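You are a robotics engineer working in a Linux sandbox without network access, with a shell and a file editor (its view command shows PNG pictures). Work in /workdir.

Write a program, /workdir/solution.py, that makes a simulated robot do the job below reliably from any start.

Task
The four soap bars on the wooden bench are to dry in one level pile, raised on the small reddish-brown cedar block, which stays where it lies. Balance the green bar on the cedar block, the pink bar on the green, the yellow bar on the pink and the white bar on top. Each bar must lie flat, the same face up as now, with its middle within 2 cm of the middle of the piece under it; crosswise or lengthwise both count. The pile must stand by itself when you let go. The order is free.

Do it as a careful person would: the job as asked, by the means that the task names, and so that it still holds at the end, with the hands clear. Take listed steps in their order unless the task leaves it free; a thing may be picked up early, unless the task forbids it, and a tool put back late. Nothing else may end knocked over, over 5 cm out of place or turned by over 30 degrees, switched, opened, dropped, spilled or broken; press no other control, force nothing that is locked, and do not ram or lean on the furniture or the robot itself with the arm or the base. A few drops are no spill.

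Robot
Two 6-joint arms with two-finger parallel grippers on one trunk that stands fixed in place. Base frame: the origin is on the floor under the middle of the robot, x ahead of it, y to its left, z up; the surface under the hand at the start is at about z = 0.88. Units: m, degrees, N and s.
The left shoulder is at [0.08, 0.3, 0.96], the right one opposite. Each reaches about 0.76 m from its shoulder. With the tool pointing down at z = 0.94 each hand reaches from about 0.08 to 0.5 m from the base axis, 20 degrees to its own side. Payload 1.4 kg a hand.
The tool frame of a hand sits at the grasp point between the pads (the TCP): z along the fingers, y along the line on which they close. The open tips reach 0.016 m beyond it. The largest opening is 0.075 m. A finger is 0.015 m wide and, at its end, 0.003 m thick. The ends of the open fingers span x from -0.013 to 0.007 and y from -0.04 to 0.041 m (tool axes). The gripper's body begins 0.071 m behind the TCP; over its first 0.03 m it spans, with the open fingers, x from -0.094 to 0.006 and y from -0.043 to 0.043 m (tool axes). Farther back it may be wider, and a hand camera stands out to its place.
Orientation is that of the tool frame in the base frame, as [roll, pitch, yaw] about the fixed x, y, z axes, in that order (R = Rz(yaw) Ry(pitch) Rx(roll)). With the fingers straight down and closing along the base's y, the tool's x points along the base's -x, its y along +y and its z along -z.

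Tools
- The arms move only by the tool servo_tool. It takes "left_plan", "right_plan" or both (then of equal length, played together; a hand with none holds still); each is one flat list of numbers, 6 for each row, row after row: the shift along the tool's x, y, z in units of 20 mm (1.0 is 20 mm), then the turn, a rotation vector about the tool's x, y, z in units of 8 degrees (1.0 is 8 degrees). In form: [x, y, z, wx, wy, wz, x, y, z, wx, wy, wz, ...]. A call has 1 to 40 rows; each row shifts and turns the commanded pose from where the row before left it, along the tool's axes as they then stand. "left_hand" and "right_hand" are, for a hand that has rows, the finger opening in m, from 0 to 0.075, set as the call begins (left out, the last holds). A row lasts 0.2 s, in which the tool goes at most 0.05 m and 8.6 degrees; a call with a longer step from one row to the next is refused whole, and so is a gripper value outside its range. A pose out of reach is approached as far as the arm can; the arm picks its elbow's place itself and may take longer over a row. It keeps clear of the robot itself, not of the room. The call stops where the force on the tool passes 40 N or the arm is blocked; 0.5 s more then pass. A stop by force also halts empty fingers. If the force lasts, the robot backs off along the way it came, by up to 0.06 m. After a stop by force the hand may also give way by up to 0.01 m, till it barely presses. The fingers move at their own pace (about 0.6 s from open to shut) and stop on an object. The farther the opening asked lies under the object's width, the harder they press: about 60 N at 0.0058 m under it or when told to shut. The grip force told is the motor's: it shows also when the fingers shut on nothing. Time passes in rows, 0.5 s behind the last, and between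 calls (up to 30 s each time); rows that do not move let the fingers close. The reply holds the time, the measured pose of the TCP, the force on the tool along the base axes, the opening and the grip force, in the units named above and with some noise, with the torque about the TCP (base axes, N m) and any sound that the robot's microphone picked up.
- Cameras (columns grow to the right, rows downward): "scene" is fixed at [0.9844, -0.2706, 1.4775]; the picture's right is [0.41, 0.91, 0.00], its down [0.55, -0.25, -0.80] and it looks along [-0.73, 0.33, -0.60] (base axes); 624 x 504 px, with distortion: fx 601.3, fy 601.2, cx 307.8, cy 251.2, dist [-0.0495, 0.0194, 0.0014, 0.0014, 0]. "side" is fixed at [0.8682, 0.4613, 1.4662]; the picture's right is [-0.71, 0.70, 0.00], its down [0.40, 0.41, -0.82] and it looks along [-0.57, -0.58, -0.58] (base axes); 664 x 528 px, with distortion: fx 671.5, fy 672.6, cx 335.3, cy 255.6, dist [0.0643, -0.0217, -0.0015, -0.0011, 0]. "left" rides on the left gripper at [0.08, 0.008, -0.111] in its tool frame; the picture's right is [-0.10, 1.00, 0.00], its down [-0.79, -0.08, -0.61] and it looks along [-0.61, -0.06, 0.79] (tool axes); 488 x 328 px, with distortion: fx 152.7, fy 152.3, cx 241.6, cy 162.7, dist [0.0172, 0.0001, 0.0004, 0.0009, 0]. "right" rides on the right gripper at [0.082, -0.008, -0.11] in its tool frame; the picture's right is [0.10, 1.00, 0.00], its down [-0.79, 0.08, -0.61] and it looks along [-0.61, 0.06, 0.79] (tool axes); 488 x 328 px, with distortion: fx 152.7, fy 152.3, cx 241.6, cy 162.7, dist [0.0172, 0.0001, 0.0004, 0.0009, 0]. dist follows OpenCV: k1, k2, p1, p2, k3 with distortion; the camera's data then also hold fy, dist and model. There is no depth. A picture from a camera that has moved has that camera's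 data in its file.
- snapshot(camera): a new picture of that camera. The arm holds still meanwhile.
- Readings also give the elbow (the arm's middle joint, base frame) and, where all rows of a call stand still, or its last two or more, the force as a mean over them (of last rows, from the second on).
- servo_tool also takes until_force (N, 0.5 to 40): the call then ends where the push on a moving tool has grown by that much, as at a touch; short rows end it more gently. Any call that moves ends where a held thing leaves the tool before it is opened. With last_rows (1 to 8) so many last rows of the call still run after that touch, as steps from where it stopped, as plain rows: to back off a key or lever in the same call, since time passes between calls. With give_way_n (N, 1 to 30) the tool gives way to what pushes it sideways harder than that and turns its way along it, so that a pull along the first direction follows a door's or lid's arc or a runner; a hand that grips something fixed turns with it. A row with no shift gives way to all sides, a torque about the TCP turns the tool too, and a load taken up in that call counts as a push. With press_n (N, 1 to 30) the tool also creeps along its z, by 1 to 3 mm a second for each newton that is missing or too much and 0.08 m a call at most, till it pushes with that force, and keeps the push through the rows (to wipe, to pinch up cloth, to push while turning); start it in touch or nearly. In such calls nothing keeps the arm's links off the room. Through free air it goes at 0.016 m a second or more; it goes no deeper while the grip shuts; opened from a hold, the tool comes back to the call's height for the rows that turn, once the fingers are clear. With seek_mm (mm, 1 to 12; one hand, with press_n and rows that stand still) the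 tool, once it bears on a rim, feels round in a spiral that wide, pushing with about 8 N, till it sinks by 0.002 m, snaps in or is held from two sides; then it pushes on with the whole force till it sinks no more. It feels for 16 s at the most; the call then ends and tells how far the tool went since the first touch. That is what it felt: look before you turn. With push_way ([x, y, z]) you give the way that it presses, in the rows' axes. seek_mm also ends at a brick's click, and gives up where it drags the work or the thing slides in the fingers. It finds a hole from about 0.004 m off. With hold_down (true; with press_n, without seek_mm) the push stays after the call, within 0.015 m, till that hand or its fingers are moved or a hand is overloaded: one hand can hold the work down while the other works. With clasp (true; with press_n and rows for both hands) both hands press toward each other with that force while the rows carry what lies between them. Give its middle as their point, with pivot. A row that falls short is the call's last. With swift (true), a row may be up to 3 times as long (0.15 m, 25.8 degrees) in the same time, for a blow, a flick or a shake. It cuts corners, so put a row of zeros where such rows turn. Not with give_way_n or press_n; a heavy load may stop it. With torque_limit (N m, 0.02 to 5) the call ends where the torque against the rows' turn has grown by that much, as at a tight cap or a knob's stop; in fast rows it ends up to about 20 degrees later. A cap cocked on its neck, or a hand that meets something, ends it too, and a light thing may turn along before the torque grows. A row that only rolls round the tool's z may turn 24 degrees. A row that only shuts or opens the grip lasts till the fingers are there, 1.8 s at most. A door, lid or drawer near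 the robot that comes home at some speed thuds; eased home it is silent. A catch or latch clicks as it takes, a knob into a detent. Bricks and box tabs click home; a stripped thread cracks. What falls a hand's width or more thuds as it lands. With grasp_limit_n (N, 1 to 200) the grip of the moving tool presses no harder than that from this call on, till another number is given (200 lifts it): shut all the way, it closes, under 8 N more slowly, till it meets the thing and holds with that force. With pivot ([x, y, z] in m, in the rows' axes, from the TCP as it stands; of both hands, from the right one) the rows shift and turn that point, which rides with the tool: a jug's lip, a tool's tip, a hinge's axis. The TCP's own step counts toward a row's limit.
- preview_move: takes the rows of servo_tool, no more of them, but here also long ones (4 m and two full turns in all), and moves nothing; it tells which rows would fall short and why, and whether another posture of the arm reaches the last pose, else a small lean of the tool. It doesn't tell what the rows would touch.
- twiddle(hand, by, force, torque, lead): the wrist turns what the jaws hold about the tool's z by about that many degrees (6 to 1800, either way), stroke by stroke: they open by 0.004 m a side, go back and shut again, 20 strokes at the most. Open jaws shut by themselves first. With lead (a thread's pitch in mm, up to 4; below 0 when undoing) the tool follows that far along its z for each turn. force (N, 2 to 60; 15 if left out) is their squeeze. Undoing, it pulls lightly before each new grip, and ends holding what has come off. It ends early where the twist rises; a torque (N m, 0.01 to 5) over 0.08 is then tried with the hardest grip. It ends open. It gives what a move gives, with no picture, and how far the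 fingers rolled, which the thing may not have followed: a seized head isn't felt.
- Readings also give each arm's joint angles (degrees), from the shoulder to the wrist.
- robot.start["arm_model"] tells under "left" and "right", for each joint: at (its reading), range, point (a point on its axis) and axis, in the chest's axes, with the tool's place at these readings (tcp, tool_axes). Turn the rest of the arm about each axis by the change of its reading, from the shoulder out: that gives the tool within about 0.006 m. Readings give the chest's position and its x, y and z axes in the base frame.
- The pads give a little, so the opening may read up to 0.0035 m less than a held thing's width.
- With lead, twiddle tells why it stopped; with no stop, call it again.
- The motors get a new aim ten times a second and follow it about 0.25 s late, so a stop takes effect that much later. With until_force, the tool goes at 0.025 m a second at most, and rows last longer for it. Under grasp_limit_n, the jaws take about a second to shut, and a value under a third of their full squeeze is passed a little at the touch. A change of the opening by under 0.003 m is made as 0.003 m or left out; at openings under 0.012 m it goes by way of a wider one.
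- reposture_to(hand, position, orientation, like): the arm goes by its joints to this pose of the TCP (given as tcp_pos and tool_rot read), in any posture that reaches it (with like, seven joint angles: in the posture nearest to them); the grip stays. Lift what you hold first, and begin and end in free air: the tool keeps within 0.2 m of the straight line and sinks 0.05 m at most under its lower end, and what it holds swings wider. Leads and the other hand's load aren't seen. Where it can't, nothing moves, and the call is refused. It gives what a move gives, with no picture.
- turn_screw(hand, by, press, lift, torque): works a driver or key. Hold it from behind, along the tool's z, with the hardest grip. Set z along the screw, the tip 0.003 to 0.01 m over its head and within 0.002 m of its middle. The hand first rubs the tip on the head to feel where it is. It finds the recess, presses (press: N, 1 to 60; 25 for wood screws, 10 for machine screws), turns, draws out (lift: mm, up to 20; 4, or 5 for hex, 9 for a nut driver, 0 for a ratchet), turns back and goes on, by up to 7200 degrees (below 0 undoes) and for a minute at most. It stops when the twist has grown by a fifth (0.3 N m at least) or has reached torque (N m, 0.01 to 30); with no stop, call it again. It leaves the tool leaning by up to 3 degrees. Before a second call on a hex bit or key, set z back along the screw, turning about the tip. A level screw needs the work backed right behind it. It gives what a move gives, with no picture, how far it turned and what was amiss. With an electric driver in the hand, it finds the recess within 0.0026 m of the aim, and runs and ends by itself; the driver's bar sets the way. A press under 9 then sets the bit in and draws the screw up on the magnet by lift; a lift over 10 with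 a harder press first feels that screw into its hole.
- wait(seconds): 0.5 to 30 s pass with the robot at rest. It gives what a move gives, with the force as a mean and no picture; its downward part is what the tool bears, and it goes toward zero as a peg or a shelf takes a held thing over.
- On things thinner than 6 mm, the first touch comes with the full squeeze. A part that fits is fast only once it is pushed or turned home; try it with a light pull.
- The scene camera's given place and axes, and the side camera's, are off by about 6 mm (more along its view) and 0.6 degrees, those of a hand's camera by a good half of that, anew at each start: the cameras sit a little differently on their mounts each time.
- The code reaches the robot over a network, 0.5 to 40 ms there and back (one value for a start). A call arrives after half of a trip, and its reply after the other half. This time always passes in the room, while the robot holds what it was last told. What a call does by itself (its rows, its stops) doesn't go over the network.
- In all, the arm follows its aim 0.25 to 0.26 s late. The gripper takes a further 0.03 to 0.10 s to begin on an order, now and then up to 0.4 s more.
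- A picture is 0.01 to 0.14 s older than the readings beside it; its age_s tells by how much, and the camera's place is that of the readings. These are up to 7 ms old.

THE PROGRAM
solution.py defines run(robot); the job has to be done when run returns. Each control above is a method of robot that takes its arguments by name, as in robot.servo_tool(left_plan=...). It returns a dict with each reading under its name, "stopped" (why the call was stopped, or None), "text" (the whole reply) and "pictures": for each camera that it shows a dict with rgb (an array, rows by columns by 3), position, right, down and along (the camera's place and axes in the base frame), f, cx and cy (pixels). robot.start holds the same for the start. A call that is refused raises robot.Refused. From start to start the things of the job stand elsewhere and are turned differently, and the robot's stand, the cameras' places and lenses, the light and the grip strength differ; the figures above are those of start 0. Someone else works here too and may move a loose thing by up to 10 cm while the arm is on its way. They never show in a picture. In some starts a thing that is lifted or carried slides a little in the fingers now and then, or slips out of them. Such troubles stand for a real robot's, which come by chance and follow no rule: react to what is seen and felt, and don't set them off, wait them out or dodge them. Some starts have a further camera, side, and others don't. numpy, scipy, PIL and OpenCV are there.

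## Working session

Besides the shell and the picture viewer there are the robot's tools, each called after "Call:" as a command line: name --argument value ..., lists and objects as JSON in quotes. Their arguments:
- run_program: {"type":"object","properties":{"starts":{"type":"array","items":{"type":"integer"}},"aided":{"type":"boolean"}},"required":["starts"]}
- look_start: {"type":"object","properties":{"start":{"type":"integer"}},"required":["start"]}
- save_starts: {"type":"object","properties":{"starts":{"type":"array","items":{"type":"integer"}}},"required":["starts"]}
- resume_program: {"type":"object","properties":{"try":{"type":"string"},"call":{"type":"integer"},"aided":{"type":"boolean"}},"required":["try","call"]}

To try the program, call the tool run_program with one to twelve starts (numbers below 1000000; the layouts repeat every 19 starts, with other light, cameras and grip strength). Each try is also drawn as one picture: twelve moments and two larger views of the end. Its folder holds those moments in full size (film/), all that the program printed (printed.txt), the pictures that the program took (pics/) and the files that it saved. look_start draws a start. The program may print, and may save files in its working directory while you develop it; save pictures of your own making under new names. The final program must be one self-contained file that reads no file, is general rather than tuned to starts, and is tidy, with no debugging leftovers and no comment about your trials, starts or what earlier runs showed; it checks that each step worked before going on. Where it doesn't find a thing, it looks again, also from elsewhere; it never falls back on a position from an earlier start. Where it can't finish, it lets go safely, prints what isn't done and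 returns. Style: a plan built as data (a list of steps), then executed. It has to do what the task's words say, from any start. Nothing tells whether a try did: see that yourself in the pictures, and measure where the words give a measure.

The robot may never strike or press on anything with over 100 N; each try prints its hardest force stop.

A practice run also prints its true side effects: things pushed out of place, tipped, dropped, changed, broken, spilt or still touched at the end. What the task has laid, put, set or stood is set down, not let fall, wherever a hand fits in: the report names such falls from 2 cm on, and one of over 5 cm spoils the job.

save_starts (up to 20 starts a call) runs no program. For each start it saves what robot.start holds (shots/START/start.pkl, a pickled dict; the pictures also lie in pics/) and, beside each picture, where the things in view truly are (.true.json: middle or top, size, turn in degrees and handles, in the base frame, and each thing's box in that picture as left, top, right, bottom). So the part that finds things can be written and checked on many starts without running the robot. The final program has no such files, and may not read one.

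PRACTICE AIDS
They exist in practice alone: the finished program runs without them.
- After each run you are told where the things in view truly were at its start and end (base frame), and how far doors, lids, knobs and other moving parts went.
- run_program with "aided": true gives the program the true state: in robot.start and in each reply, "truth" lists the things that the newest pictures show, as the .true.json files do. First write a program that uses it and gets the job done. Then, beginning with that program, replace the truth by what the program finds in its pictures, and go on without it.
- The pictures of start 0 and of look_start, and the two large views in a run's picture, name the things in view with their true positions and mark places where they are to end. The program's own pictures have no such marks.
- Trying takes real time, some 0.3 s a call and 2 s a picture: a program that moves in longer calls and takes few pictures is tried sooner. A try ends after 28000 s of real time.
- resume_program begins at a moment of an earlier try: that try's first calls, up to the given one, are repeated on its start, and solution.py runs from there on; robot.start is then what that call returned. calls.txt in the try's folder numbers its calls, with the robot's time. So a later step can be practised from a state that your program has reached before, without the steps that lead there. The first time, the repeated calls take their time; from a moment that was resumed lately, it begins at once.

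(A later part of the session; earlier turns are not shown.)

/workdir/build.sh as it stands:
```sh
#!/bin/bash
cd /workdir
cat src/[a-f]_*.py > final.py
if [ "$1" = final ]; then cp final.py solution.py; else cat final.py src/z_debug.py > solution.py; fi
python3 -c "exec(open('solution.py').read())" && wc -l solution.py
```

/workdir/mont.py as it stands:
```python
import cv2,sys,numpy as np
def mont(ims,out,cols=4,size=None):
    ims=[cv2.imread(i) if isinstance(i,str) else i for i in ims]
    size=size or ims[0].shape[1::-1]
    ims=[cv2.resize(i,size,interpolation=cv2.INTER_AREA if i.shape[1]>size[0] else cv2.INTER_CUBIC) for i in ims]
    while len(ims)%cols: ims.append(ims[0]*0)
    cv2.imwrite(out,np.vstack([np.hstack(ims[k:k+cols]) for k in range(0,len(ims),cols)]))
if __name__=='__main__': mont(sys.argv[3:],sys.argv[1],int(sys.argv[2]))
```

```bash
cd /workdir && cat src/c_world.py src/d_plan.py
```

```text
# ---------------------------------------------------------------- the belief

FIXED_CAMERAS = ("scene", "side")
SLOTS = {key: slice(6 * index, 6 * index + 6)
         for index, key in enumerate(FIXED_CAMERAS + ("left", "right", "left arm", "right arm") + PIECES)}
EDGE_WEIGHT = 0.15
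UNSURE_FLAT = (0.03, 0.03, 2e-4, 0.003, 0.003, 0.3)
SURE = 0.78


class World:
    """Where cameras, arms and pieces truly are, kept in one Kalman filter."""

    def __init__(self, start):
        self.covariance = np.eye(6 * len(SLOTS))
        self.mounts = {camera: np.eye(4) for camera in FIXED_CAMERAS + tuple(HANDS)}
        self.offsets = {hand: np.zeros(6) for hand in HANDS}
        self.joints, self.widths = {}, {}
        self.places = {}  # in the base frame, but that of a held bar in the tool's
        self.held, self.holder = None, None
        self.merits = {}  # the best that each piece has fitted a picture where it is now
        self.seated = set()  # the hand cameras that have been fitted to the fingers
        self.wood = {}
        for camera in FIXED_CAMERAS:
            self.forget(camera, (0.008, 0.008, 0.014, 0.012, 0.012, 0.012))
        for hand, side in HANDS.items():
            self.forget(hand, (0.003, 0.003, 0.005, 0.008, 0.008, 0.008))
            self.forget(hand + " arm", [3 * DEG] * 6)
            posture = inverse(hand, frame(pointing(0, 20 * DEG), (0.45, 0.2 * side, 0.92)))
            lever = self.arm_lever(hand, posture, forward(hand, posture))
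            self.condition(lever[:3], np.zeros(3), [0.008] * 3)
        self.read(start)

    def forget(self, key, spread):
        self.covariance[SLOTS[key], :] = self.covariance[:, SLOTS[key]] = 0
        self.loosen(key, spread)

    def loosen(self, key, spread):
        self.covariance[SLOTS[key], SLOTS[key]] += np.diag(np.square(spread))

    def condition(self, levers, offsets, spread):
        gain = self.covariance @ levers.T @ inv(levers @ self.covariance @ levers.T + np.diag(np.square(spread)))
        self.covariance = self.covariance - gain @ levers @ self.covariance
        self.nudge(gain @ offsets)

    def nudge(self, step):
        self.mounts = {camera: pose @ twist(step[SLOTS[camera]]) for camera, pose in self.mounts.items()}
        self.places = {name: pose @ twist(step[SLOTS[name]]) for name, pose in self.places.items()}
        self.offsets = {hand: q + step[SLOTS[hand + " arm"]] for hand, q in self.offsets.items()}

    def arm_lever(self, hand, q, pose):
        """The small move of a frame that rides on the hand, per change of the state."""
        _, points, axes = chain(hand, q)
        lever = np.zeros((6, len(self.covariance)))
        lever[:, SLOTS[hand + " arm"]] = np.c_[np.cross(axes, pose[:3, 3] - points) @ pose[:3, :3],
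                                               axes @ pose[:3, :3]].T
        return lever

    def read(self, reading):
        """Take in the motors' readings; the offsets drift as the joints move."""
        for hand in HANDS:
            axes = Rotation.from_euler("xyz", reading[hand + "_tool_rot"], degrees=True).as_matrix()
            joints = inverse(hand, frame(axes, reading[hand + "_tcp_pos"]))
            travel = np.abs(joints - self.joints.get(hand, joints))
            self.loosen(hand + " arm", np.minimum(0.3 * travel, 0.15 * DEG + 0.01 * travel) + 0.003 * travel.max())
            self.joints[hand], self.widths[hand] = joints, reading[hand + "_width"]

    def posture(self, hand):
        return self.joints[hand] + self.offsets[hand]

    def tool(self, hand):
        return forward(hand, self.posture(hand))

    def pose(self, name):
        return self.tool(self.holder) @ self.places[name] if name == self.held else self.places[name]

    def poses(self):
        return {name: self.pose(name) for name in self.places}

    def resting(self):
        return {name: pose for name, pose in self.places.items() if name != self.held}

    def couple(self, name, hand, sign):
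        change = np.eye(len(self.covariance))
        change[SLOTS[name]] += sign * self.arm_lever(hand, self.posture(hand), self.pose(name))
        self.covariance = change @ self.covariance @ change.T

    def attach(self, name, hand, leaning):
        """The jaws have shut on a bar, which centres it and lines it up with them."""
        self.couple(name, hand, -1)
        place = inv(self.tool(hand)) @ self.places[name]
        across = np.sign(place[1, 1]) * place[:3, 1]
        turn = Rotation.from_rotvec(place[:3, 2] * (np.cross(across, (0, 1, 0)) @ place[:3, 2]))
        self.places[name] = frame(turn.as_matrix() @ place[:3, :3], place[:3, 3] * (1, 0, 1))
        self.held, self.holder = name, hand
        self.loosen(name, (0.002, 0.0015, 0.002, (8 if leaning else 2) * DEG, 2 * DEG, 2 * DEG))
        self.merits[name] = 1.0

    def detach(self, floor):
        """The held bar has been let go of and lies flat at that height."""
        name, pose = self.held, self.pose(self.held)
        self.couple(name, self.holder, 1)
        self.held, self.holder = None, None
        self.places[name] = lying(name, *pose[:2, 3], yaw_of(pose), floor)
        for index in range(SLOTS[name].start + 2, SLOTS[name].start + 5):
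            self.covariance[index, :] = self.covariance[:, index] = 0
        self.loosen(name, (0.002, 0.002, 4e-4, 0.005, 0.005, 2 * DEG))

    def lose(self, name):
        self.places.pop(name, None)
        self.merits.pop(name, None)
        if name == self.held:
            self.held, self.holder = None, None

    def robot_parts(self, camera):
        parts = []
        for hand in HANDS:
            tool, points, _ = chain(hand, self.posture(hand))
            fingers = [finger_points(self.widths[hand], side) for side in (1, -1)]
            parts += [carry(tool, part) for part in fingers + [PALM, RACKS]]
            if camera != hand:
                parts += [carry(tool, part) for part in (CAMERA, STALK, HOUSING)]
                ball = box(*[(-0.035, 0.035)] * 3)
                parts += [np.vstack([ball + one, ball + other]) for one, other in zip(points[:4], points[1:])]
        return parts

    def aim(self, view):
        """Put a view's camera where it is believed to be."""
        camera = view.camera
        view.pose = view.told @ self.mounts[camera]
        if camera in HANDS:
            view.pose = self.tool(camera) @ inv(forward(camera, self.joints[camera])) @ view.pose
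        view.robot = view.mask_of(self.robot_parts(camera))

    def outline(self, view, name):
        """The expected outline of a piece or the fingers, and its shift in pixels per change of the state."""
        camera, poses = view.camera, self.poses()
        if name == "finger":
            outline, holder = FingerOutline(view, self.tool(camera), self.widths[camera]), camera
        else:
            outline, holder = Outline(view, name, poses[name], poses), self.holder if name == self.held else None
        levers = np.zeros((len(outline.points), len(self.covariance)))
        levers[:, SLOTS[camera]] = -outline.lever(view.pose)
        if name in poses:
            levers[:, SLOTS[name]] = outline.lever(poses[name])
        for hand, sign in ((holder, 1), (camera, -1)):
            if hand in HANDS:
                levers[:, SLOTS[hand + " arm"]] += sign * outline.joint_lever(*chain(hand, self.posture(hand))[1:])
        return outline, levers

    def shows_fingers(self, view):
        return view.camera in HANDS and view.camera != self.holder and self.widths[view.camera] > 0.06

    def seat(self, view):
        """Find roughly how a hand's camera sits, if the fingers stand out clearly in its view."""
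        self.aim(view)
        outline, levers = self.outline(view, "finger")
        offset, score = outline.best_seat()
        if score > 0.7:
            self.condition(levers, levers[:, SLOTS[view.camera]][:, :3] @ offset, np.full(len(levers), 2.0))
            self.seated.add(view.camera)

    def absorb(self, view, names):
        """Correct the belief so that the named pieces fit a view."""
        self.aim(view)
        if self.shows_fingers(view) and view.camera in self.seated:
            names = names + ["finger"]
        reaches = {}
        for name in names:
            outline, levers = self.outline(view, name)
            if outline.open.sum() >= 4:
                doubt = np.sqrt(((levers @ self.covariance) * levers).sum(1)[outline.open].mean())
                reaches[name] = np.clip(3 * doubt + 2, 5, 30)
        if not reaches:
            return
        prior, moved = inv(self.covariance), np.zeros(len(self.covariance))
        for share in (1, 0.8, 0.6, 0.4, 0.25, 0.12, 0, 0):
            rows = []
            for name, widest in reaches.items():
                reach = max(2, round(share * widest))
                outline, levers = self.outline(view, name)
                offsets, found = outline.measure(reach)
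                rows.append(np.c_[offsets, EDGE_WEIGHT * outline.weight, np.full(len(found), reach), levers][found])
            rows = np.vstack(rows)
            step, information = robust_step(rows[:, 3:], rows[:, 0], rows[:, 1], prior, moved, rows[:, 2])
            moved += step
            self.nudge(step)
            self.aim(view)
        self.covariance = inv(information)

    def covered(self, name):
        resting = self.resting()
        return name in resting and any(rests_on(other, resting[other], name, resting[name]) for other in resting)

    def judge(self, view):
        """The merit of each piece that a view shows well enough to tell."""
        poses, merits = self.poses(), {}
        for name, pose in poses.items():
            large = view.focal[0] * HALF[name][0] / norm(pose[:3, 3] - view.pose[:3, 3]) > 16
            if large and not self.covered(name) and Outline(view, name, pose, poses).open.mean() > 0.5:
                merits[name] = merit(view, name, pose, poses)
        return merits

    def seek(self, view, name, present):
        """A clearly better pose than the believed one, whose merit in this view is present, or None."""
        others = {other: pose for other, pose in self.poses().items() if other != name}
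        if name == self.held:
            pose = fit_piece(view, name, self.pose(name), others, (0.015, 0.001, 0.01, 0.05, 0.4, 0.03))
            return pose if merit(view, name, pose, others) > max(0.6, present + 0.25) else None
        best, found = 0.55, None
        if present is not None:
            near = fit_piece(view, name, self.pose(name), others, (0.02, 0.02, 1e-5, 1e-4, 1e-4, 0.5))
            score = merit(view, name, near, others)
            if score > max(0.55, present + 0.2) and possible(name, near, others):
                best, found = score + 0.15, near
        if name in self.places and not self.refuted(view, name, present):
            best = max(best, min(self.merits[name] + 0.1, SURE), (present or 0) + 0.3)
        for pose in candidates(view, name, others):
            score = merit(view, name, pose, others)
            if score > best and possible(name, pose, others):
                best, found = score, pose
        return found

    def refuted(self, view, name, present):
        """Whether the view shows the bench where a piece should be."""
        if present is None or present > 0.2:
            return False
        own, wood = (filling(view, name, self.pose(name), self.poses(), kind) for kind in (name, "wood"))
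        return own is not None and own < 0.3 and wood > 0.5

    def doubted(self, name, present):
        if name not in self.places:
            return True
        if self.merits[name] < SURE and not self.covered(name):
            return present is None or present < SURE
        return present is not None and present < 0.6

    def see(self, view):
        """Take in a picture.  Pieces that are not where they were are sought anew, or else lost."""
        if self.shows_fingers(view) and view.camera not in self.seated:
            self.seat(view)
        for name in self.resting():
            self.loosen(name, (1e-4, 1e-4, 0, 0, 0, 0.002))
        if self.held:
            self.loosen(self.held, (5e-4, 1e-4, 5e-4, 0.2 * DEG, 0.7 * DEG, 0.2 * DEG))
        trial = copy.deepcopy(self)
        trial.absorb(view, list(self.places))
        merits = trial.judge(view)
        doubtful = [name for name in PIECES if self.doubted(name, merits.get(name))]
        if doubtful:
            trial = copy.deepcopy(self)
            trial.absorb(view, [name for name in self.places if name not in doubtful])
        for name in doubtful:
            pose = trial.seek(view, name, merits.get(name))
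            if pose is not None and name == self.held:
                self.places[name] = inv(trial.tool(self.holder)) @ pose
                self.loosen(name, (0.005, 0.001, 0.005, 0.03, 0.1, 0.03))
            elif pose is not None:
                self.places[name], trial.places[name], self.merits[name] = pose, pose, 0.0
                self.forget(name, UNSURE_FLAT)
            elif name != self.held and trial.refuted(view, name, merits.get(name)):
                self.lose(name)
        self.absorb(view, list(self.places))
        merits = self.judge(view)
        for name, score in merits.items():
            self.merits[name] = max(self.merits[name], score)
        self.note_wood(view)
        return merits

    def note_wood(self, view):
        hidden = view.robot + view.mask_of([corners(name, pose) for name, pose in self.poses().items()])
        wood, shown = top_view(view, view.likeness["wood"], BENCH, hidden)
        self.wood[view.camera] = np.where(shown > 0, wood, self.wood.get(view.camera, -1))

    def clutter(self):
        """The cells of BENCH_GRID that no camera has seen as bare wood, though some has seen them."""
        wood = np.max(list(self.wood.values()), axis=0)
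        return cv2.morphologyEx(((wood >= 0) & (wood < 0.5)).astype(np.uint8), cv2.MORPH_OPEN, np.ones((2, 2)))


# ---------------------------------------------------------------- the plan

PAD = np.array([-0.003, 0, 0.008])
TIP_GAP = 0.005
SQUARE_ENOUGH = 0.011


@dataclass(frozen=True)
class Grip:
    """How the hand stands to a bar: from which end, how tilted, leaning and skewed, and how far along."""
    end: int
    tilt: int
    lean: int = 0
    skew: int = 0
    along: float = 0.0
    opening: float = WIDE_OPEN

    def on_bar(self):
        axes = pointing((self.end + self.skew) * DEG, self.tilt * DEG, self.lean * DEG)
        lowest = min((finger_points(self.opening, side) @ axes[2]).min() for side in (1, -1))
        x, y, _ = axes @ PAD
        height = (0.003 if self.lean else TIP_GAP) - HALF[BARS[0]][2] - lowest
        return frame(axes, (self.along - x, -y, height))

    @property
    def in_hand(self):
        """Where the bar lies in the tool's frame once the jaws have lined it up."""
        return inv(self.on_bar) @ frame(rot_z(self.skew * DEG))

    @property
    def cost(self):
        return (abs(self.tilt - 25) / 25 + abs(self.lean) / 3 + abs(self.skew) / 6
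                + 100 * abs(self.along) + 50 * (WIDE_OPEN - self.opening))


@dataclass(frozen=True)
class Step:
    """Take a bar from where it lies and set it down, on a piece or (onto None) on the bench."""
    bar: str
    hand: str
    grip: Grip
    start: np.ndarray
    goal: np.ndarray
    onto: str = None
    cost: float = 0.0


@dataclass(frozen=True)
class Margins:
    """Room to keep from loose bars, from the pile, and from the joints' limits."""
    bar: float
    pile: float
    joint: float


ROOMY, TIGHT, LEAST = Margins(0.007, 0.016, 3 * DEG), Margins(0.004, 0.008, 1 * DEG), Margins(0.001, 0.004, -2 * DEG)
PLAIN_GRIPS = sorted((Grip(end, tilt, opening=opening) for end in (0, 180) for tilt in range(5, 50, 5)
                      for opening in (WIDE_OPEN, 0.064)), key=lambda grip: grip.cost)
ALL_GRIPS = sorted((Grip(*choice) for choice in itertools.product(
    (0, 180), (-15, 0, 15, 25, 35, 45), (0, -5, 5, -10, 10, -15, 15), (0, -8, 8, -15, 15, -22, 22),
    (0, -0.012, 0.012), (WIDE_OPEN, 0.064))), key=lambda grip: grip.cost)
SPOTS = box(np.arange(0.42, 0.55, 0.03), np.arange(-0.3, 0.31, 0.03), np.arange(-75, 91, 15) * DEG)


def under(bar):
    return PIECES[PIECES.index(bar) - 1]


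def piled(poses, tolerance=SQUARE_ENOUGH):
    """The pieces that stand in the pile as they should, from the block up."""
    pile = [BLOCK] if BLOCK in poses else []
    for bar in BARS if pile else ():
        below = pile[-1]
        if (bar not in poses or slant_of(poses[bar]) > 5 * DEG or apart(poses[bar], poses[below]) > tolerance
                or abs(poses[bar][2, 3] - HALF[bar][2] - top_of(below, poses[below])) > 0.006):
            break
        pile.append(bar)
    return pile


def cells(points):
    index = np.round((points[:, :2] - BENCH_GRID[0, 0]) / 0.004).astype(int)
    return tuple(np.clip(index, 0, np.array(BENCH_GRID.shape[:2]) - 1).T)


class Planner:
    """Chooses hands, grips and places that are within reach and keep given margins."""

    def __init__(self, world, margins):
        self.offsets, self.margins, self.clutter = world.offsets, margins, world.clutter()

    def strain(self, hand, tool):
        """A cost that grows toward the joints' limits, and is infinite beyond them."""
        q = inverse(hand, tool) - self.offsets[hand]
        room = np.minimum(q - JOINT_LOW, JOINT_HIGH - q)
        return np.inf if room.min() < self.margins.joint else (np.maximum(0, 1 - room / (15 * DEG)) ** 2).sum()

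    def crowding(self, points, poses, ignored):
        """The same for how near points of the hand and its load come to other things."""
        pile, cost = piled(poses), 0.0
        for name, pose in poses.items():
            if name not in ignored:
                margin = self.margins.pile if name in pile[1:] else self.margins.bar
                gap = gap_to(name, pose, points)
                cost += np.inf if gap < margin else max(0, 1 - (gap - margin) / 0.012)
        low = points[points[:, 2] < BENCH + 0.035]
        beyond = low[low[:, 0] > 0.42]
        return cost + min(3, 0.3 * self.clutter[cells(beyond)].sum())

    def pick_cost(self, bar, hand, grip, poses):
        tool = poses[bar] @ grip.on_bar
        cost = grip.cost + self.strain(hand, tool)
        if cost == np.inf:
            return cost
        points = carry(tool, hand_points(grip.opening))
        if points[:, 2].min() < BENCH or gap_to(bar, poses[bar], points) < 0.004:
            return np.inf
        beneath = [name for name in poses if rests_on(bar, poses[bar], name, poses[name])]
        return cost + self.crowding(points, poses, [bar] + beneath)

    def place_cost(self, bar, hand, in_hand, opening, goal, poses, ignored):
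        tool = goal @ inv(in_hand)
        cost = self.strain(hand, tool)
        if cost == np.inf:
            return cost
        points = carry(tool, hand_points(opening))
        if points[:, 2].min() < goal[2, 3] - HALF[bar][2] - 0.002:
            return np.inf
        return cost + self.crowding(np.vstack([points, carry(goal, underside(bar))]), poses, [bar] + ignored)

    def best_on_pile(self, bar, hand, in_hand, opening, poses):
        """The cost and pose of the best way to lay a bar on the pile, squarely if that can be done."""
        below = list(PIECES[:PIECES.index(bar)])
        for turns, extra in ((np.arange(0, 360, 90), 0), (np.arange(0, 360, 15), 3)):
            goals = [pile_goal(bar, poses, yaw_of(poses[below[-1]]) + turn * DEG) for turn in turns]
            costs = [self.place_cost(bar, hand, in_hand, opening, goal, poses, below) for goal in goals]
            if min(costs) < np.inf:
                return min(costs) + extra, goals[int(np.argmin(costs))]
        return np.inf, None

    def to_pile(self, bar, poses):
        """The best step that takes a bar straight to the pile, or None."""
        best, step = np.inf, None
        for hand, grip in itertools.product(HANDS, PLAIN_GRIPS):
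            cost = self.pick_cost(bar, hand, grip, poses)
            if cost < best:
                more, goal = self.best_on_pile(bar, hand, grip.in_hand, grip.opening, poses)
                if cost + more < best:
                    best = cost + more
                    step = Step(bar, hand, grip, poses[bar], goal, under(bar), best)
        return step

    def free_spots(self, bar, poses):
        """Poses on bare wood with room around them, the nearest and roomiest first."""
        halo, spots = underside(bar) * (1.3, 1.6, 1), []
        for x, y, yaw in SPOTS:
            goal = lying(bar, x, y, yaw)
            points = carry(goal, halo)
            if not self.clutter[cells(points)].any():
                room = min(gap_to(name, pose, points) - (0.035 if name in piled(poses) else 0)
                           for name, pose in poses.items() if name != bar)
                if room > self.margins.bar:
                    spots.append((apart(goal, poses[bar]) - 3 * min(room, 0.03) + 0.03 * abs(yaw), goal))
        return [goal for _, goal in sorted(spots, key=lambda spot: spot[0])]

    def best_on_bench(self, bar, hand, in_hand, opening, poses, spots):
        """A near spot that the hand reaches and from which the bar can easily go on to the pile."""
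        pile = {BLOCK: poses[BLOCK]}
        for lower in BARS[:BARS.index(bar)]:
            pile[lower] = pile_goal(lower, pile, yaw_of(pile[BLOCK]))
        reached = (goal for goal in itertools.chain(spots, (goal @ frame(rot_z(np.pi)) for goal in spots))
                   if self.place_cost(bar, hand, in_hand, opening, goal, poses, []) < 1)
        reached = list(itertools.islice(reached, 60))
        onward = filter(None, (self.to_pile(bar, {**poses, **pile, bar: goal}) for goal in reached))
        onward = list(itertools.islice(onward, 20))
        if onward:
            return min(onward, key=lambda step: step.cost + 5 * apart(step.start, poses[bar])).start
        return min(reached, key=lambda goal: apart(goal, poses[BLOCK]), default=None)

    def to_bench(self, bar, poses):
        """A step that takes a bar, with any grip, to a handier place on the bench, or None."""
        if any(rests_on(name, pose, bar, poses[bar]) for name, pose in poses.items() if name != bar):
            return None
        picks = []
        for grip in ALL_GRIPS:
            if picks and grip.cost > min(pick[0] for pick in picks):
                break
            costs = [(self.pick_cost(bar, hand, grip, poses), hand, grip) for hand in HANDS]
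            picks += [pick for pick in costs if pick[0] < np.inf]
        spots = self.free_spots(bar, poses) if picks else []
        for _, hand, grip in sorted(picks, key=lambda pick: pick[0])[:4]:
            goal = self.best_on_bench(bar, hand, grip.in_hand, grip.opening, poses, spots)
            if goal is not None:
                return Step(bar, hand, grip, poses[bar], goal)
        return None

    def stacking(self, poses):
        """Steps straight to the pile as far as they go, and the bar that is in the way or out of reach."""
        steps, poses = [], dict(poses)
        for bar in BARS[len(piled(poses)) - 1:]:
            on_top = [name for name in BARS if name != bar and any(
                rests_on(name, poses[name], lower, poses[lower]) for lower in (bar, under(bar)))]
            step = None if on_top else self.to_pile(bar, poses)
            if step is None:
                return steps, max(on_top, key=lambda name: poses[name][2, 3], default=bar)
            steps.append(step)
            poses[bar] = step.goal
        return steps, None

    def plan(self, poses):
        """Steps that first shift awkward bars and then build the pile, and whether they finish it."""
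        shifts, poses = [], dict(poses)
        while True:
            steps, stuck = self.stacking(poses)
            if stuck is None or len(shifts) == 6:
                return shifts + steps, stuck is None
            moved = [step.bar for step in shifts]
            loose = [bar for bar in BARS if bar not in piled(poses) and apart(poses[bar], poses[stuck]) < 0.16]
            loose.sort(key=lambda bar: (moved.count(bar), apart(poses[bar], poses[stuck])))
            step = next(filter(None, (self.to_bench(bar, poses) for bar in loose if moved.count(bar) < 2)), None)
            if step is None:
                return steps, False
            shifts.append(step)
            poses[step.bar] = step.goal


def pile_goal(bar, poses, yaw):
    """A bar's place on the pile: between the middles of the block and of the piece under it."""
    below = poses[under(bar)]
    return lying(bar, *(below[:2, 3] + poses[BLOCK][:2, 3]) / 2, yaw, top_of(under(bar), below))


def make_plan(world):
    """The list of steps from the present state on, with roomy margins where they allow the job."""
    for margins in (ROOMY, TIGHT):
        steps, complete = Planner(world, margins).plan(world.poses())
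        if complete:
            break
    return steps
```

```bash
cd /workdir && cat src/e_arm.py src/f_work.py src/z_debug.py
```

```text
# ---------------------------------------------------------------- moving

ROW_SHIFT, ROW_TURN, MOST_ROWS = 0.02, 8 * DEG, 40
# How far friction keeps each joint behind its aim, and over how long a move that builds up.
JOINT_PLAY = np.array([0.15, 0.7, 0.35, 0.25, 0.25, 0.3]) * DEG
PLAY_TRAVEL = np.array([0.2, 0.1, 3, 3, 0.5, 0.5]) * DEG
PLAY_FADING = np.array([0.8, 1, 0.4, 0.4, 0.8, 0.8])
LIMIT_SLACK = np.array([5, 5, 4, 3, 5, 4]) * DEG


class Arm:
    """Takes one arm to true postures, in spite of its offsets, its sag and its joints' friction."""

    def __init__(self, robot, world, hand):
        self.robot, self.world, self.hand = robot, world, hand
        self.aim = world.joints[hand]
        self.sag, self.play = np.zeros(6), JOINT_PLAY.copy()
        self.way = np.zeros(6)  # toward which side each joint was last driven, from -1 to 1
        self.opening = WIDE_OPEN

    def reachable(self, q):
        offsets = self.world.offsets[self.hand]
        return np.clip(q - offsets, JOINT_LOW - LIMIT_SLACK, JOINT_HIGH + LIMIT_SLACK) + offsets

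    def posture_for(self, tool):
        return self.reachable(inverse(self.hand, tool))

    def serve(self, rows, **options):
        """Play rows, and raise a setback if the call was stopped."""
        reply = self.robot.servo_tool(**{self.hand + "_plan": [float(value) for row in rows for value in row],
                                         self.hand + "_hand": self.opening}, **options)
        self.world.read(reply)
        if reply["stopped"] or "out of reach" in reply["text"]:
            self.aim, self.way = self.world.joints[self.hand], np.zeros(6)
        if reply["stopped"]:
            raise Setback(f"the {self.hand} arm was stopped: {reply['stopped']}")

    def follow(self, path, pace, learn=True):
        """Go through postures, at most pace metres a row, each joint led by what friction holds back."""
        start = here = self.world.joints[self.hand]
        before, self.way, rows = self.way, self.way * PLAY_FADING, []
        for posture in path:
            target = self.reachable(posture) - self.world.offsets[self.hand]
            self.way, here = np.clip(self.way + (target - here) / PLAY_TRAVEL, -1, 1), target
            aim = np.clip(target + self.sag + self.way * self.play, JOINT_LOW - LIMIT_SLACK, JOINT_HIGH + LIMIT_SLACK)
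            whole = untwist(inv(forward(self.hand, self.aim)) @ forward(self.hand, aim))
            count = 1 + int(max(norm(whole[:3]) / pace, norm(whole[3:]) / (6 * DEG)))
            tools = [forward(self.hand, q) for q in np.linspace(self.aim, aim, count + 1)]
            rows += [untwist(inv(one) @ other) / np.repeat((ROW_SHIFT, ROW_TURN), 3)
                     for one, other in zip(tools, tools[1:])]
            self.aim = aim
        rows.append(np.zeros(6))
        for part in np.array_split(rows, 1 + (len(rows) - 1) // MOST_ROWS):
            self.serve(part)
        if learn:
            self.learn(here - start, before)

    def learn(self, asked, before):
        """Adapt the sag, and the shoulder's play, to how far the joints have stayed behind their aims."""
        behind = self.aim - self.world.joints[self.hand] - self.sag - self.way * self.play
        behind = 0.7 * np.clip(behind, -1.5 * DEG, 1.5 * DEG)
        if self.way[1] * before[1] < -0.9 and np.abs(asked).max() < 10 * DEG:
            play = np.clip(self.play[1] + 0.5 * self.way[1] * behind[1], 0.3 * JOINT_PLAY[1], 2 * JOINT_PLAY[1])
            behind[1] -= self.way[1] * (play - self.play[1])
            self.play[1] = play
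        self.sag += behind

    def above(self, posture):
        """How much higher the tool is than in a posture."""
        return self.world.tool(self.hand)[2, 3] - forward(self.hand, posture)[2, 3]

    def aside(self, posture):
        """How far the tool is from the line down to a posture, a degree counting as a millimetre."""
        on_line = forward(self.hand, raised(self.hand, posture, self.above(posture)))
        error = untwist(inv(self.world.tool(self.hand)) @ on_line)
        return max(norm(error[:3]), 0.001 * norm(error[3:]) / DEG)

    def approach(self, posture, height, free=True):
        """Go to a height over a near posture; free tells that nothing will be touched there."""
        self.follow([raised(self.hand, posture, height)], 0.008, learn=free)

    def rise(self, height):
        self.follow([raised(self.hand, self.world.posture(self.hand), height)], 0.012)

    def set_jaws(self, opening, **options):
        self.opening = opening
        self.serve(np.zeros((5, 6)), **options)

    def headroom(self, posture):
        """By how much a posture must be raised for hand and load to pass over everything."""
        body = hand_points(WIDE_OPEN)
        if self.world.holder == self.hand:
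            body = np.vstack([body, carry(self.world.places[self.world.held], underside(self.world.held))])
        clutter = cv2.dilate(self.world.clutter(), np.ones((7, 7)))
        height = 0.0
        for _ in range(4):
            points = carry(forward(self.hand, raised(self.hand, posture, height)), body)
            floor = BENCH + np.where((clutter[cells(points)] > 0) & (points[:, 0] > 0.42), 0.055, 0.04)
            for name, pose in self.world.resting().items():
                level = np.c_[points[:, :2], np.full(len(points), pose[2, 3])]
                near = distance_to(name, pose, level) < 0.03
                floor[near] = np.maximum(floor[near], corners(name, pose)[:, 2].max() + 0.016)
            height += max(0.0, (floor - points[:, 2]).max())
        return min(height, 0.2)

    def travel(self, goal):
        """Go to a posture, or over it if it is low, passing over what lies on the way."""
        start, goal = self.world.posture(self.hand), self.reachable(goal)
        pace = 0.022 if self.world.holder == self.hand else 0.03
        tools = np.array([forward(self.hand, q)[:3, 3] for q in np.linspace(start, goal, 9)])
        length = norm(np.diff(tools, axis=0), axis=1).sum()
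        count = 1 + int(max(length / (0.7 * pace), np.abs(goal - start).max() / (5 * DEG)))
        line = np.linspace(start, goal, count + 1)
        needed = np.array([self.headroom(q) for q in line])
        steps = np.abs(np.arange(count + 1) - np.arange(count + 1)[:, None])
        heights = (needed - 0.7 * pace * np.maximum(steps - 1, 0)).max(1)
        if heights[0] > 0.006:
            self.rise(heights[0])
        self.follow([raised(self.hand, q, height) for q, height in zip(line[1:], heights[1:])], pace)


# ---------------------------------------------------------------- the job

GRIP_FORCE = 30
BAR_WIDTH = 2 * HALF[BARS[0]][1]
PARKED = np.array([40, -15, 112, 66, 0, 0]) * DEG
# Places to look from: x, y toward the hand's own side, and the hand's yaw and tilt.
LOOKOUTS = ((0.42, 0.14, -25, 15), (0.36, 0.28, 0, 10), (0.50, 0.05, -20, 30), (0.36, 0.05, -50, 10),
            (0.52, 0.28, 0, 30))
MOST_PLANS = 16


class Worker:
    """Looks at the bench and carries out the steps of a plan."""

    def __init__(self, robot):
        self.robot, self.world = robot, World(robot.start)
        self.arms = {hand: Arm(robot, self.world, hand) for hand in HANDS}
        self.fixed = [camera for camera in FIXED_CAMERAS if camera in robot.start["pictures"]]
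        self.parked = set()

    def look(self, *cameras):
        """Take pictures, and tell the best merit of each piece that they show."""
        merits = {}
        for camera in cameras:
            view = View(camera, self.robot.snapshot(camera=camera)["pictures"][camera])
            for name, score in self.world.see(view).items():
                merits[name] = max(score, merits.get(name, 0))
        return merits

    def park(self, hand):
        if hand not in self.parked:
            self.arms[hand].travel(PARKED * (HANDS[hand], 1, 1, 1, 1, 1))
            self.parked.add(hand)

    def use(self, hand):
        """The arm of that hand, with the other one out of its way."""
        for other in HANDS.keys() - {hand}:
            self.park(other)
        self.parked.discard(hand)
        return self.arms[hand]

    def look_from(self, hand, lookout):
        x, y, yaw, tilt = lookout
        arm, side = self.use(hand), HANDS[hand]
        arm.travel(arm.posture_for(frame(pointing(side * yaw * DEG, tilt * DEG), (x, side * y, BENCH + 0.13))))
        self.look(hand)

    def get_ready(self):
        """Lift the hands over the bench, and get to know the cameras, the arms and the pieces."""
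        for camera in self.fixed:
            self.world.see(View(camera, self.robot.start["pictures"][camera]))
        for hand, arm in self.arms.items():
            arm.follow([arm.posture_for(shift(-0.02, 0, 0.1) @ self.world.tool(hand))], 0.025)
            self.park(hand)
        self.look(*self.fixed)
        for hand in HANDS:
            self.look_from(hand, LOOKOUTS[0])

    def missing(self):
        return [name for name in PIECES if name not in self.world.places]

    def find_all(self):
        """Look for missing pieces, with the hands out of the way and then from one lookout after another."""
        if self.missing():
            for hand in HANDS:
                self.park(hand)
            self.look(*self.fixed)
        for lookout, hand in itertools.product(LOOKOUTS, HANDS):
            if self.missing():
                self.look_from(hand, lookout)

    def where(self, name):
        if name not in self.world.places:
            raise Setback(f"the {name} piece is not where it was")
        return self.world.pose(name)

    def grasp_posture(self, step):
        """The posture for a step's grip, if that still suits the bar as it now lies."""
        pose = self.where(step.bar)
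        if pose[:3, 0] @ step.start[:3, 0] < 0:
            pose = pose @ frame(rot_z(np.pi))
        poses = {**self.world.poses(), step.bar: pose}
        if (apart(pose, step.start) > 0.025 or pose[:3, 0] @ step.start[:3, 0] < np.cos(20 * DEG)
                or Planner(self.world, LEAST).pick_cost(step.bar, step.hand, step.grip, poses) == np.inf):
            raise Setback(f"the {step.bar} bar does not lie as planned")
        return inverse(step.hand, pose @ step.grip.on_bar)

    def take(self, step):
        """Come down over a bar by sight, shut the jaws on it and lift it."""
        arm, world = self.use(step.hand), self.world
        arm.opening = step.grip.opening
        arm.travel(raised(step.hand, self.grasp_posture(step), 0.055))
        world.loosen(step.bar, (0.002, 0.002, 0, 0, 0, 2 * DEG))
        seen = self.look(step.hand).get(step.bar, 0)
        for height in (0.034, 0.030, 0.027, 0.027):
            arm.approach(self.grasp_posture(step), height)
            seen = max(seen, self.look(step.hand).get(step.bar, 0))
            if seen > 0.3 and arm.aside(self.grasp_posture(step)) < 0.003:
                break
        if seen <= 0.3 or arm.aside(self.grasp_posture(step)) > 0.005:
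            raise Setback(f"the hand did not get over the {step.bar} bar")
        arm.approach(self.grasp_posture(step), 0.001, free=False)
        for _ in range(3):
            self.look(step.hand)
            posture = self.grasp_posture(step)
            if arm.above(posture) > 0.013 or -0.003 < arm.above(posture) < 0.0025 and arm.aside(posture) < 0.004:
                break
            arm.learn(np.zeros(6), arm.way)
            arm.approach(posture, 0, free=False)
        if arm.above(posture) > 0.006 or arm.aside(posture) > 0.007:
            raise Setback(f"the hand did not get round the {step.bar} bar")
        arm.set_jaws(0.0, grasp_limit_n=GRIP_FORCE)
        if abs(world.widths[step.hand] - BAR_WIDTH) > 0.006:
            raise Setback(f"the jaws did not shut on the {step.bar} bar")
        world.attach(step.bar, step.hand, step.grip.lean != 0)
        self.look(step.hand)
        arm.rise(0.042)
        self.check_hold(step.hand)

    def check_hold(self, *cameras):
        """See how the bar lies in the fingers, and that it is still there."""
        bar = self.world.held
        self.world.loosen(bar, (0.001, 0, 0.001, 0, 1.5 * DEG, 0))
        self.look(*cameras)
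        if abs(self.world.widths[self.world.holder] - BAR_WIDTH) > 0.008:
            raise Setback(f"the {bar} bar has slipped out")

    def goal_for(self, step, goal):
        """The goal brought up to date; another one if the bar's place in the fingers rules it out."""
        planner, poses, in_hand = Planner(self.world, LEAST), self.world.poses(), self.world.places[step.bar]
        hold = (step.bar, step.hand, in_hand, step.grip.opening)
        below = list(PIECES[:PIECES.index(step.bar)]) if step.onto else []
        if step.onto:
            if BLOCK not in poses or piled(self.world.resting(), 0.015) != below:
                raise Setback("the pile is not as it was")
            goal = pile_goal(step.bar, poses, yaw_of(goal))
        for option in (goal, goal @ frame(rot_z(np.pi))):
            if planner.place_cost(*hold, option, poses, below) < np.inf:
                return option
        planner = Planner(self.world, TIGHT)
        goal = (planner.best_on_pile(*hold, poses)[1] if step.onto
                else planner.best_on_bench(*hold, poses, planner.free_spots(step.bar, poses)))
        if goal is None:
            raise Setback(f"the {step.bar} bar cannot be set down as it is held")
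        return goal

    def put(self, step):
        """Carry the held bar over its goal, lower it by sight till it rests, and let go."""
        arm, world = self.arms[step.hand], self.world

        def posture():
            return inverse(step.hand, goal @ inv(world.places[step.bar]))

        goal = self.goal_for(step, step.goal)
        arm.travel(raised(step.hand, posture(), 0.025))
        self.check_hold(*self.fixed, step.hand)
        for height in (0.014, 0.010, 0.007, 0.007, 0.007):
            goal = self.goal_for(step, goal)
            if arm.aside(posture()) > 0.02:
                arm.travel(raised(step.hand, posture(), 0.025))
            elif arm.aside(posture()) < 0.002 and arm.above(posture()) < 0.018:
                break
            else:
                arm.approach(posture(), height)
            self.check_hold(step.hand)
        if arm.aside(posture()) > 0.006:
            raise Setback(f"the {step.bar} bar did not get over its place")
        for depth in (0.002, 0.004, 0.006):
            height = arm.above(posture())
            arm.approach(posture(), -depth, free=False)
            self.check_hold(step.hand)
            if arm.above(posture()) < 0.001 or arm.above(posture()) > max(height - 0.001, 0):
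                break
        if arm.above(posture()) > 0.006:
            raise Setback(f"the {step.bar} bar did not get down to its place")
        arm.set_jaws(step.grip.opening)
        world.detach(goal[2, 3] - HALF[step.bar][2])
        arm.rise(0.05)
        self.look(step.hand, *self.fixed)
        if apart(self.where(step.bar), goal) > SQUARE_ENOUGH or abs(self.where(step.bar)[2, 3] - goal[2, 3]) > 0.006:
            raise Setback(f"the {step.bar} bar has not stayed where it was laid")

    def free_hands(self):
        """After a setback: set a bar that is still held down on the bench, open the jaws and rise."""
        world = self.world
        if world.held and abs(world.widths[world.holder] - BAR_WIDTH) > 0.008:
            world.lose(world.held)
        if world.held:
            self.put(Step(world.held, world.holder, Grip(0, 0), None, self.last_start))
        for hand in HANDS.keys() - self.parked:
            if self.arms[hand].opening == 0:
                self.arms[hand].set_jaws(0.068)
            self.arms[hand].rise(self.arms[hand].headroom(world.posture(hand)) + 0.01)
            self.arms[hand].opening = WIDE_OPEN
            self.park(hand)
        self.look(*self.fixed)

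    def build(self):
        """Plan and work, and plan anew after each setback, till the pile stands or nothing more can be done."""
        self.get_ready()
        for _ in range(MOST_PLANS):
            try:
                self.find_all()
                plan = [] if self.missing() else make_plan(self.world)
                if not plan:
                    return
                for step in plan:
                    self.last_start = step.start
                    self.take(step)
                    self.put(step)
                self.free_hands()
            except Setback as setback:
                print(f"Setback: {setback}.")
                self.free_hands()


def run(robot):
    worker = Worker(robot)
    worker.build()
    poses = worker.world.resting()
    undone = [bar for bar in BARS if BLOCK not in poses or bar not in piled(poses, 0.02)]
    print("Not on the pile: " + ", ".join(undone) + "." if undone else "The four bars stand on the block.")


# ---------------------------------------------------------------- DEV ONLY
import pickle, traceback, time
np.set_printoptions(precision=1, suppress=True, linewidth=220)
_log = []
def say(*a):
    _log.append(" ".join(map(str, a)))
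_rec = {"calls": [], "views": 0, "world": None}
class Spy:
    def __init__(self, robot):
        self.r, self.start, self.Refused = robot, robot.start, robot.Refused
    def __getattr__(self, name):
        def call(**k):
            r = getattr(self.r, name)(**k)
            _rec["calls"].append((name, k, r))
            if name != "snapshot": _rec["last"] = r
            if r.get("stopped"): say("STOP", r["stopped"])
            extra = [l for l in r["text"].splitlines() if not l.startswith(("left", "right", "chest", "time"))]
            if extra and name != "snapshot": say("TEXT", str(extra)[:300])
            return r
        return call
def _overlay(world, view):
    im = cv2.resize(np.clip(view.rgb, 0, 255).astype(np.uint8)[..., ::-1], None, fx=2, fy=2, interpolation=cv2.INTER_CUBIC)
    names = list(world.places) + (["finger"] if view.camera in HANDS and world.widths[view.camera] > .06 else [])
    for n in names:
        o, _ = world.outline(view, n)
        px, ins = view.project(o.points); off, found = o.refine()
        for p, i, op, f, d in zip(px, ins, o.open, found, off):
            if i: cv2.circle(im, tuple(int(round(v * 2 + .5)) for v in p), 1, (0, 255, 0) if f and abs(d) < 1.2 else (0, 0, 255) if op else (255, 128, 0), -1)
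    cv2.imwrite("v%03d_%s.jpg" % (_rec["views"], view.camera), im, [cv2.IMWRITE_JPEG_QUALITY, 85])
_see = World.see
def see(self, view):
    before = {h: self.tool(h) for h in HANDS}; old = self.poses()
    m = _see(self, view); _rec["views"] += 1
    s = "  see v%03d %s t=%.0f " % (_rec["views"], view.camera, _rec.get("last", {"time": 0})["time"]) + " ".join("%s%.2f" % (n[0], v) for n, v in m.items())
    if view.camera in HANDS:
        s += " dtool %s" % ((self.tool(view.camera) - before[view.camera])[:3, 3] * 1e3)
    for n in PIECES:
        if n not in self.places: s += " NO-" + n
        elif n not in old or norm(old[n][:3, 3] - self.pose(n)[:3, 3]) > .006: s += " NEW-%s%s" % (n, self.pose(n)[:3, 3] * 1e3)
    if self.held:
        p = self.pose(self.held); s += " held %s slant %.1f inhand %s" % (p[:3, 3] * 1e3, slant_of(p) / DEG, self.places[self.held][:3, 3] * 1e3)
    say(s); _overlay(self, view)
    return m
World.see = see
_ops, _depth = [], [0]
def _op(name):
    f = getattr(World, name)
    def g(self, *a):
        if not _depth[0]: _ops.append((name, len(_rec["calls"]) - 1 if name == "read" else None if name == "see" else a))
        _depth[0] += 1
        try: return f(self, *a)
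        finally: _depth[0] -= 1
    setattr(World, name, g)
for _n in ("__init__", "read", "see", "attach", "detach", "loosen", "lose"): _op(_n)
_follow = Arm.follow
def follow(self, path, pace, learn=True):
    t0 = self.world.tool(self.hand)
    _follow(self, path, pace, learn)
    t = self.world.tool(self.hand); r = _rec["last"]
    say("  go %s n=%d by %s err %s qerr %s F %s" % (self.hand[0], len(path), (forward(self.hand, path[-1]) - t0)[:3, 3] * 1e3, (t - forward(self.hand, path[-1]))[:3, 3] * 1e3,
        np.round((self.world.posture(self.hand) - path[-1]) / DEG * 100).astype(int), np.array(r[self.hand + "_wrist_force"])))
Arm.follow = follow
_jaws = Arm.set_jaws
def jaws(self, opening, **k):
    _jaws(self, opening, **k); say("  jaws", opening, "->", self.world.widths[self.hand], _rec["last"][self.hand + "_grasp_force"])
Arm.set_jaws = jaws
def _wrap(name):
    f = getattr(Worker, name)
    def g(self, *a):
        say("#%d" % len(_rec["calls"]), name.upper(), *[(x.bar, x.hand, x.grip, x.onto) if isinstance(x, Step) else x for x in a])
        try:
            return f(self, *a)
        except Setback as e:
            say("SETBACK", e); raise
        finally:
            if name in ("put", "get_ready"):
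                w = self.world
                say("  state", *["%s%s/%.0f" % (n[0], p[:3, 3] * 1e3, yaw_of(p) / DEG) for n, p in w.poses().items()])
                say("  calib", *["%s off %s mount %s play %s" % (h[0], w.offsets[h] / DEG, w.mounts[h][:3, 3] * 1e3, self.arms[h].play / DEG * 10) for h in HANDS])
    setattr(Worker, name, g)
for _n in ("get_ready", "take", "put", "free_hands", "look_from"): _wrap(_n)
_make = make_plan
def make_plan(world):
    p = _make(world); say("PLAN", *["%s%s%d%s" % (s.bar[0], s.hand[0].upper(), s.grip.tilt, "^" if s.onto else ">") for s in p]); return p
_run = run
def run(robot):
    try:
        _run(Spy(robot))
    except Exception:
        say(traceback.format_exc()); print(traceback.format_exc()[-700:])
    open("log.txt", "w").write("\n".join(_log) + "\n")
    for _, _, r in _rec["calls"]:
        for p in r.get("pictures", {}).values(): p["rgb"] = cv2.imencode(".png", p["rgb"])[1]
    pickle.dump((robot.start, _rec["calls"]), open("rec.pkl", "wb")); pickle.dump(_ops[1:], open("ops.pkl", "wb"))
```

```bash
cd /workdir && sed -i 's/if score > 0.7:/if score > 0.48:/' src/c_world.py && ./build.sh && cat ed.py crop.py && ls runs
```

```text
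1456 solution.py
class F:
    def __init__(s,n): s.p=__import__('glob').glob(f'/workdir/src/{n}_*.py')[0];s.t=open(s.p).read()
    def sub(s,a,b):
        assert s.t.count(a)==1,(s.t.count(a),a)
        s.t=s.t.replace(a,b);return s
    def between(s,a,b,new):
        i=s.t.index(a);j=s.t.index(b,i) if b else len(s.t);s.t=s.t[:i]+new+s.t[j:];return s
    def __enter__(s): return s
    def __exit__(s,*e):
        if e[0] is None: open(s.p,'w').write(s.t)
import sys,glob,cv2,numpy as np
from mont import mont
# usage: crop.py run cols n1 n2 ...
run=sys.argv[1];ims=[]
for n in sys.argv[3:]:
    f=glob.glob(f'{run}/v{int(n):03d}_*.jpg')[0];im=cv2.imread(f)
    im=im[0:460,160:816] if im.shape[0]==656 else cv2.resize(im,(656,460),interpolation=cv2.INTER_AREA)
    im=np.ascontiguousarray(im);cv2.putText(im,f.split('/')[-1],(5,20),0,.6,(255,255,0),2);ims.append(im)
mont(ims,'m.png',int(sys.argv[2]))
002_start0
003_start0
003_start19
003_start38
004_start0
005_start0
006_start0
007_start0
008_start0
009_start0
```

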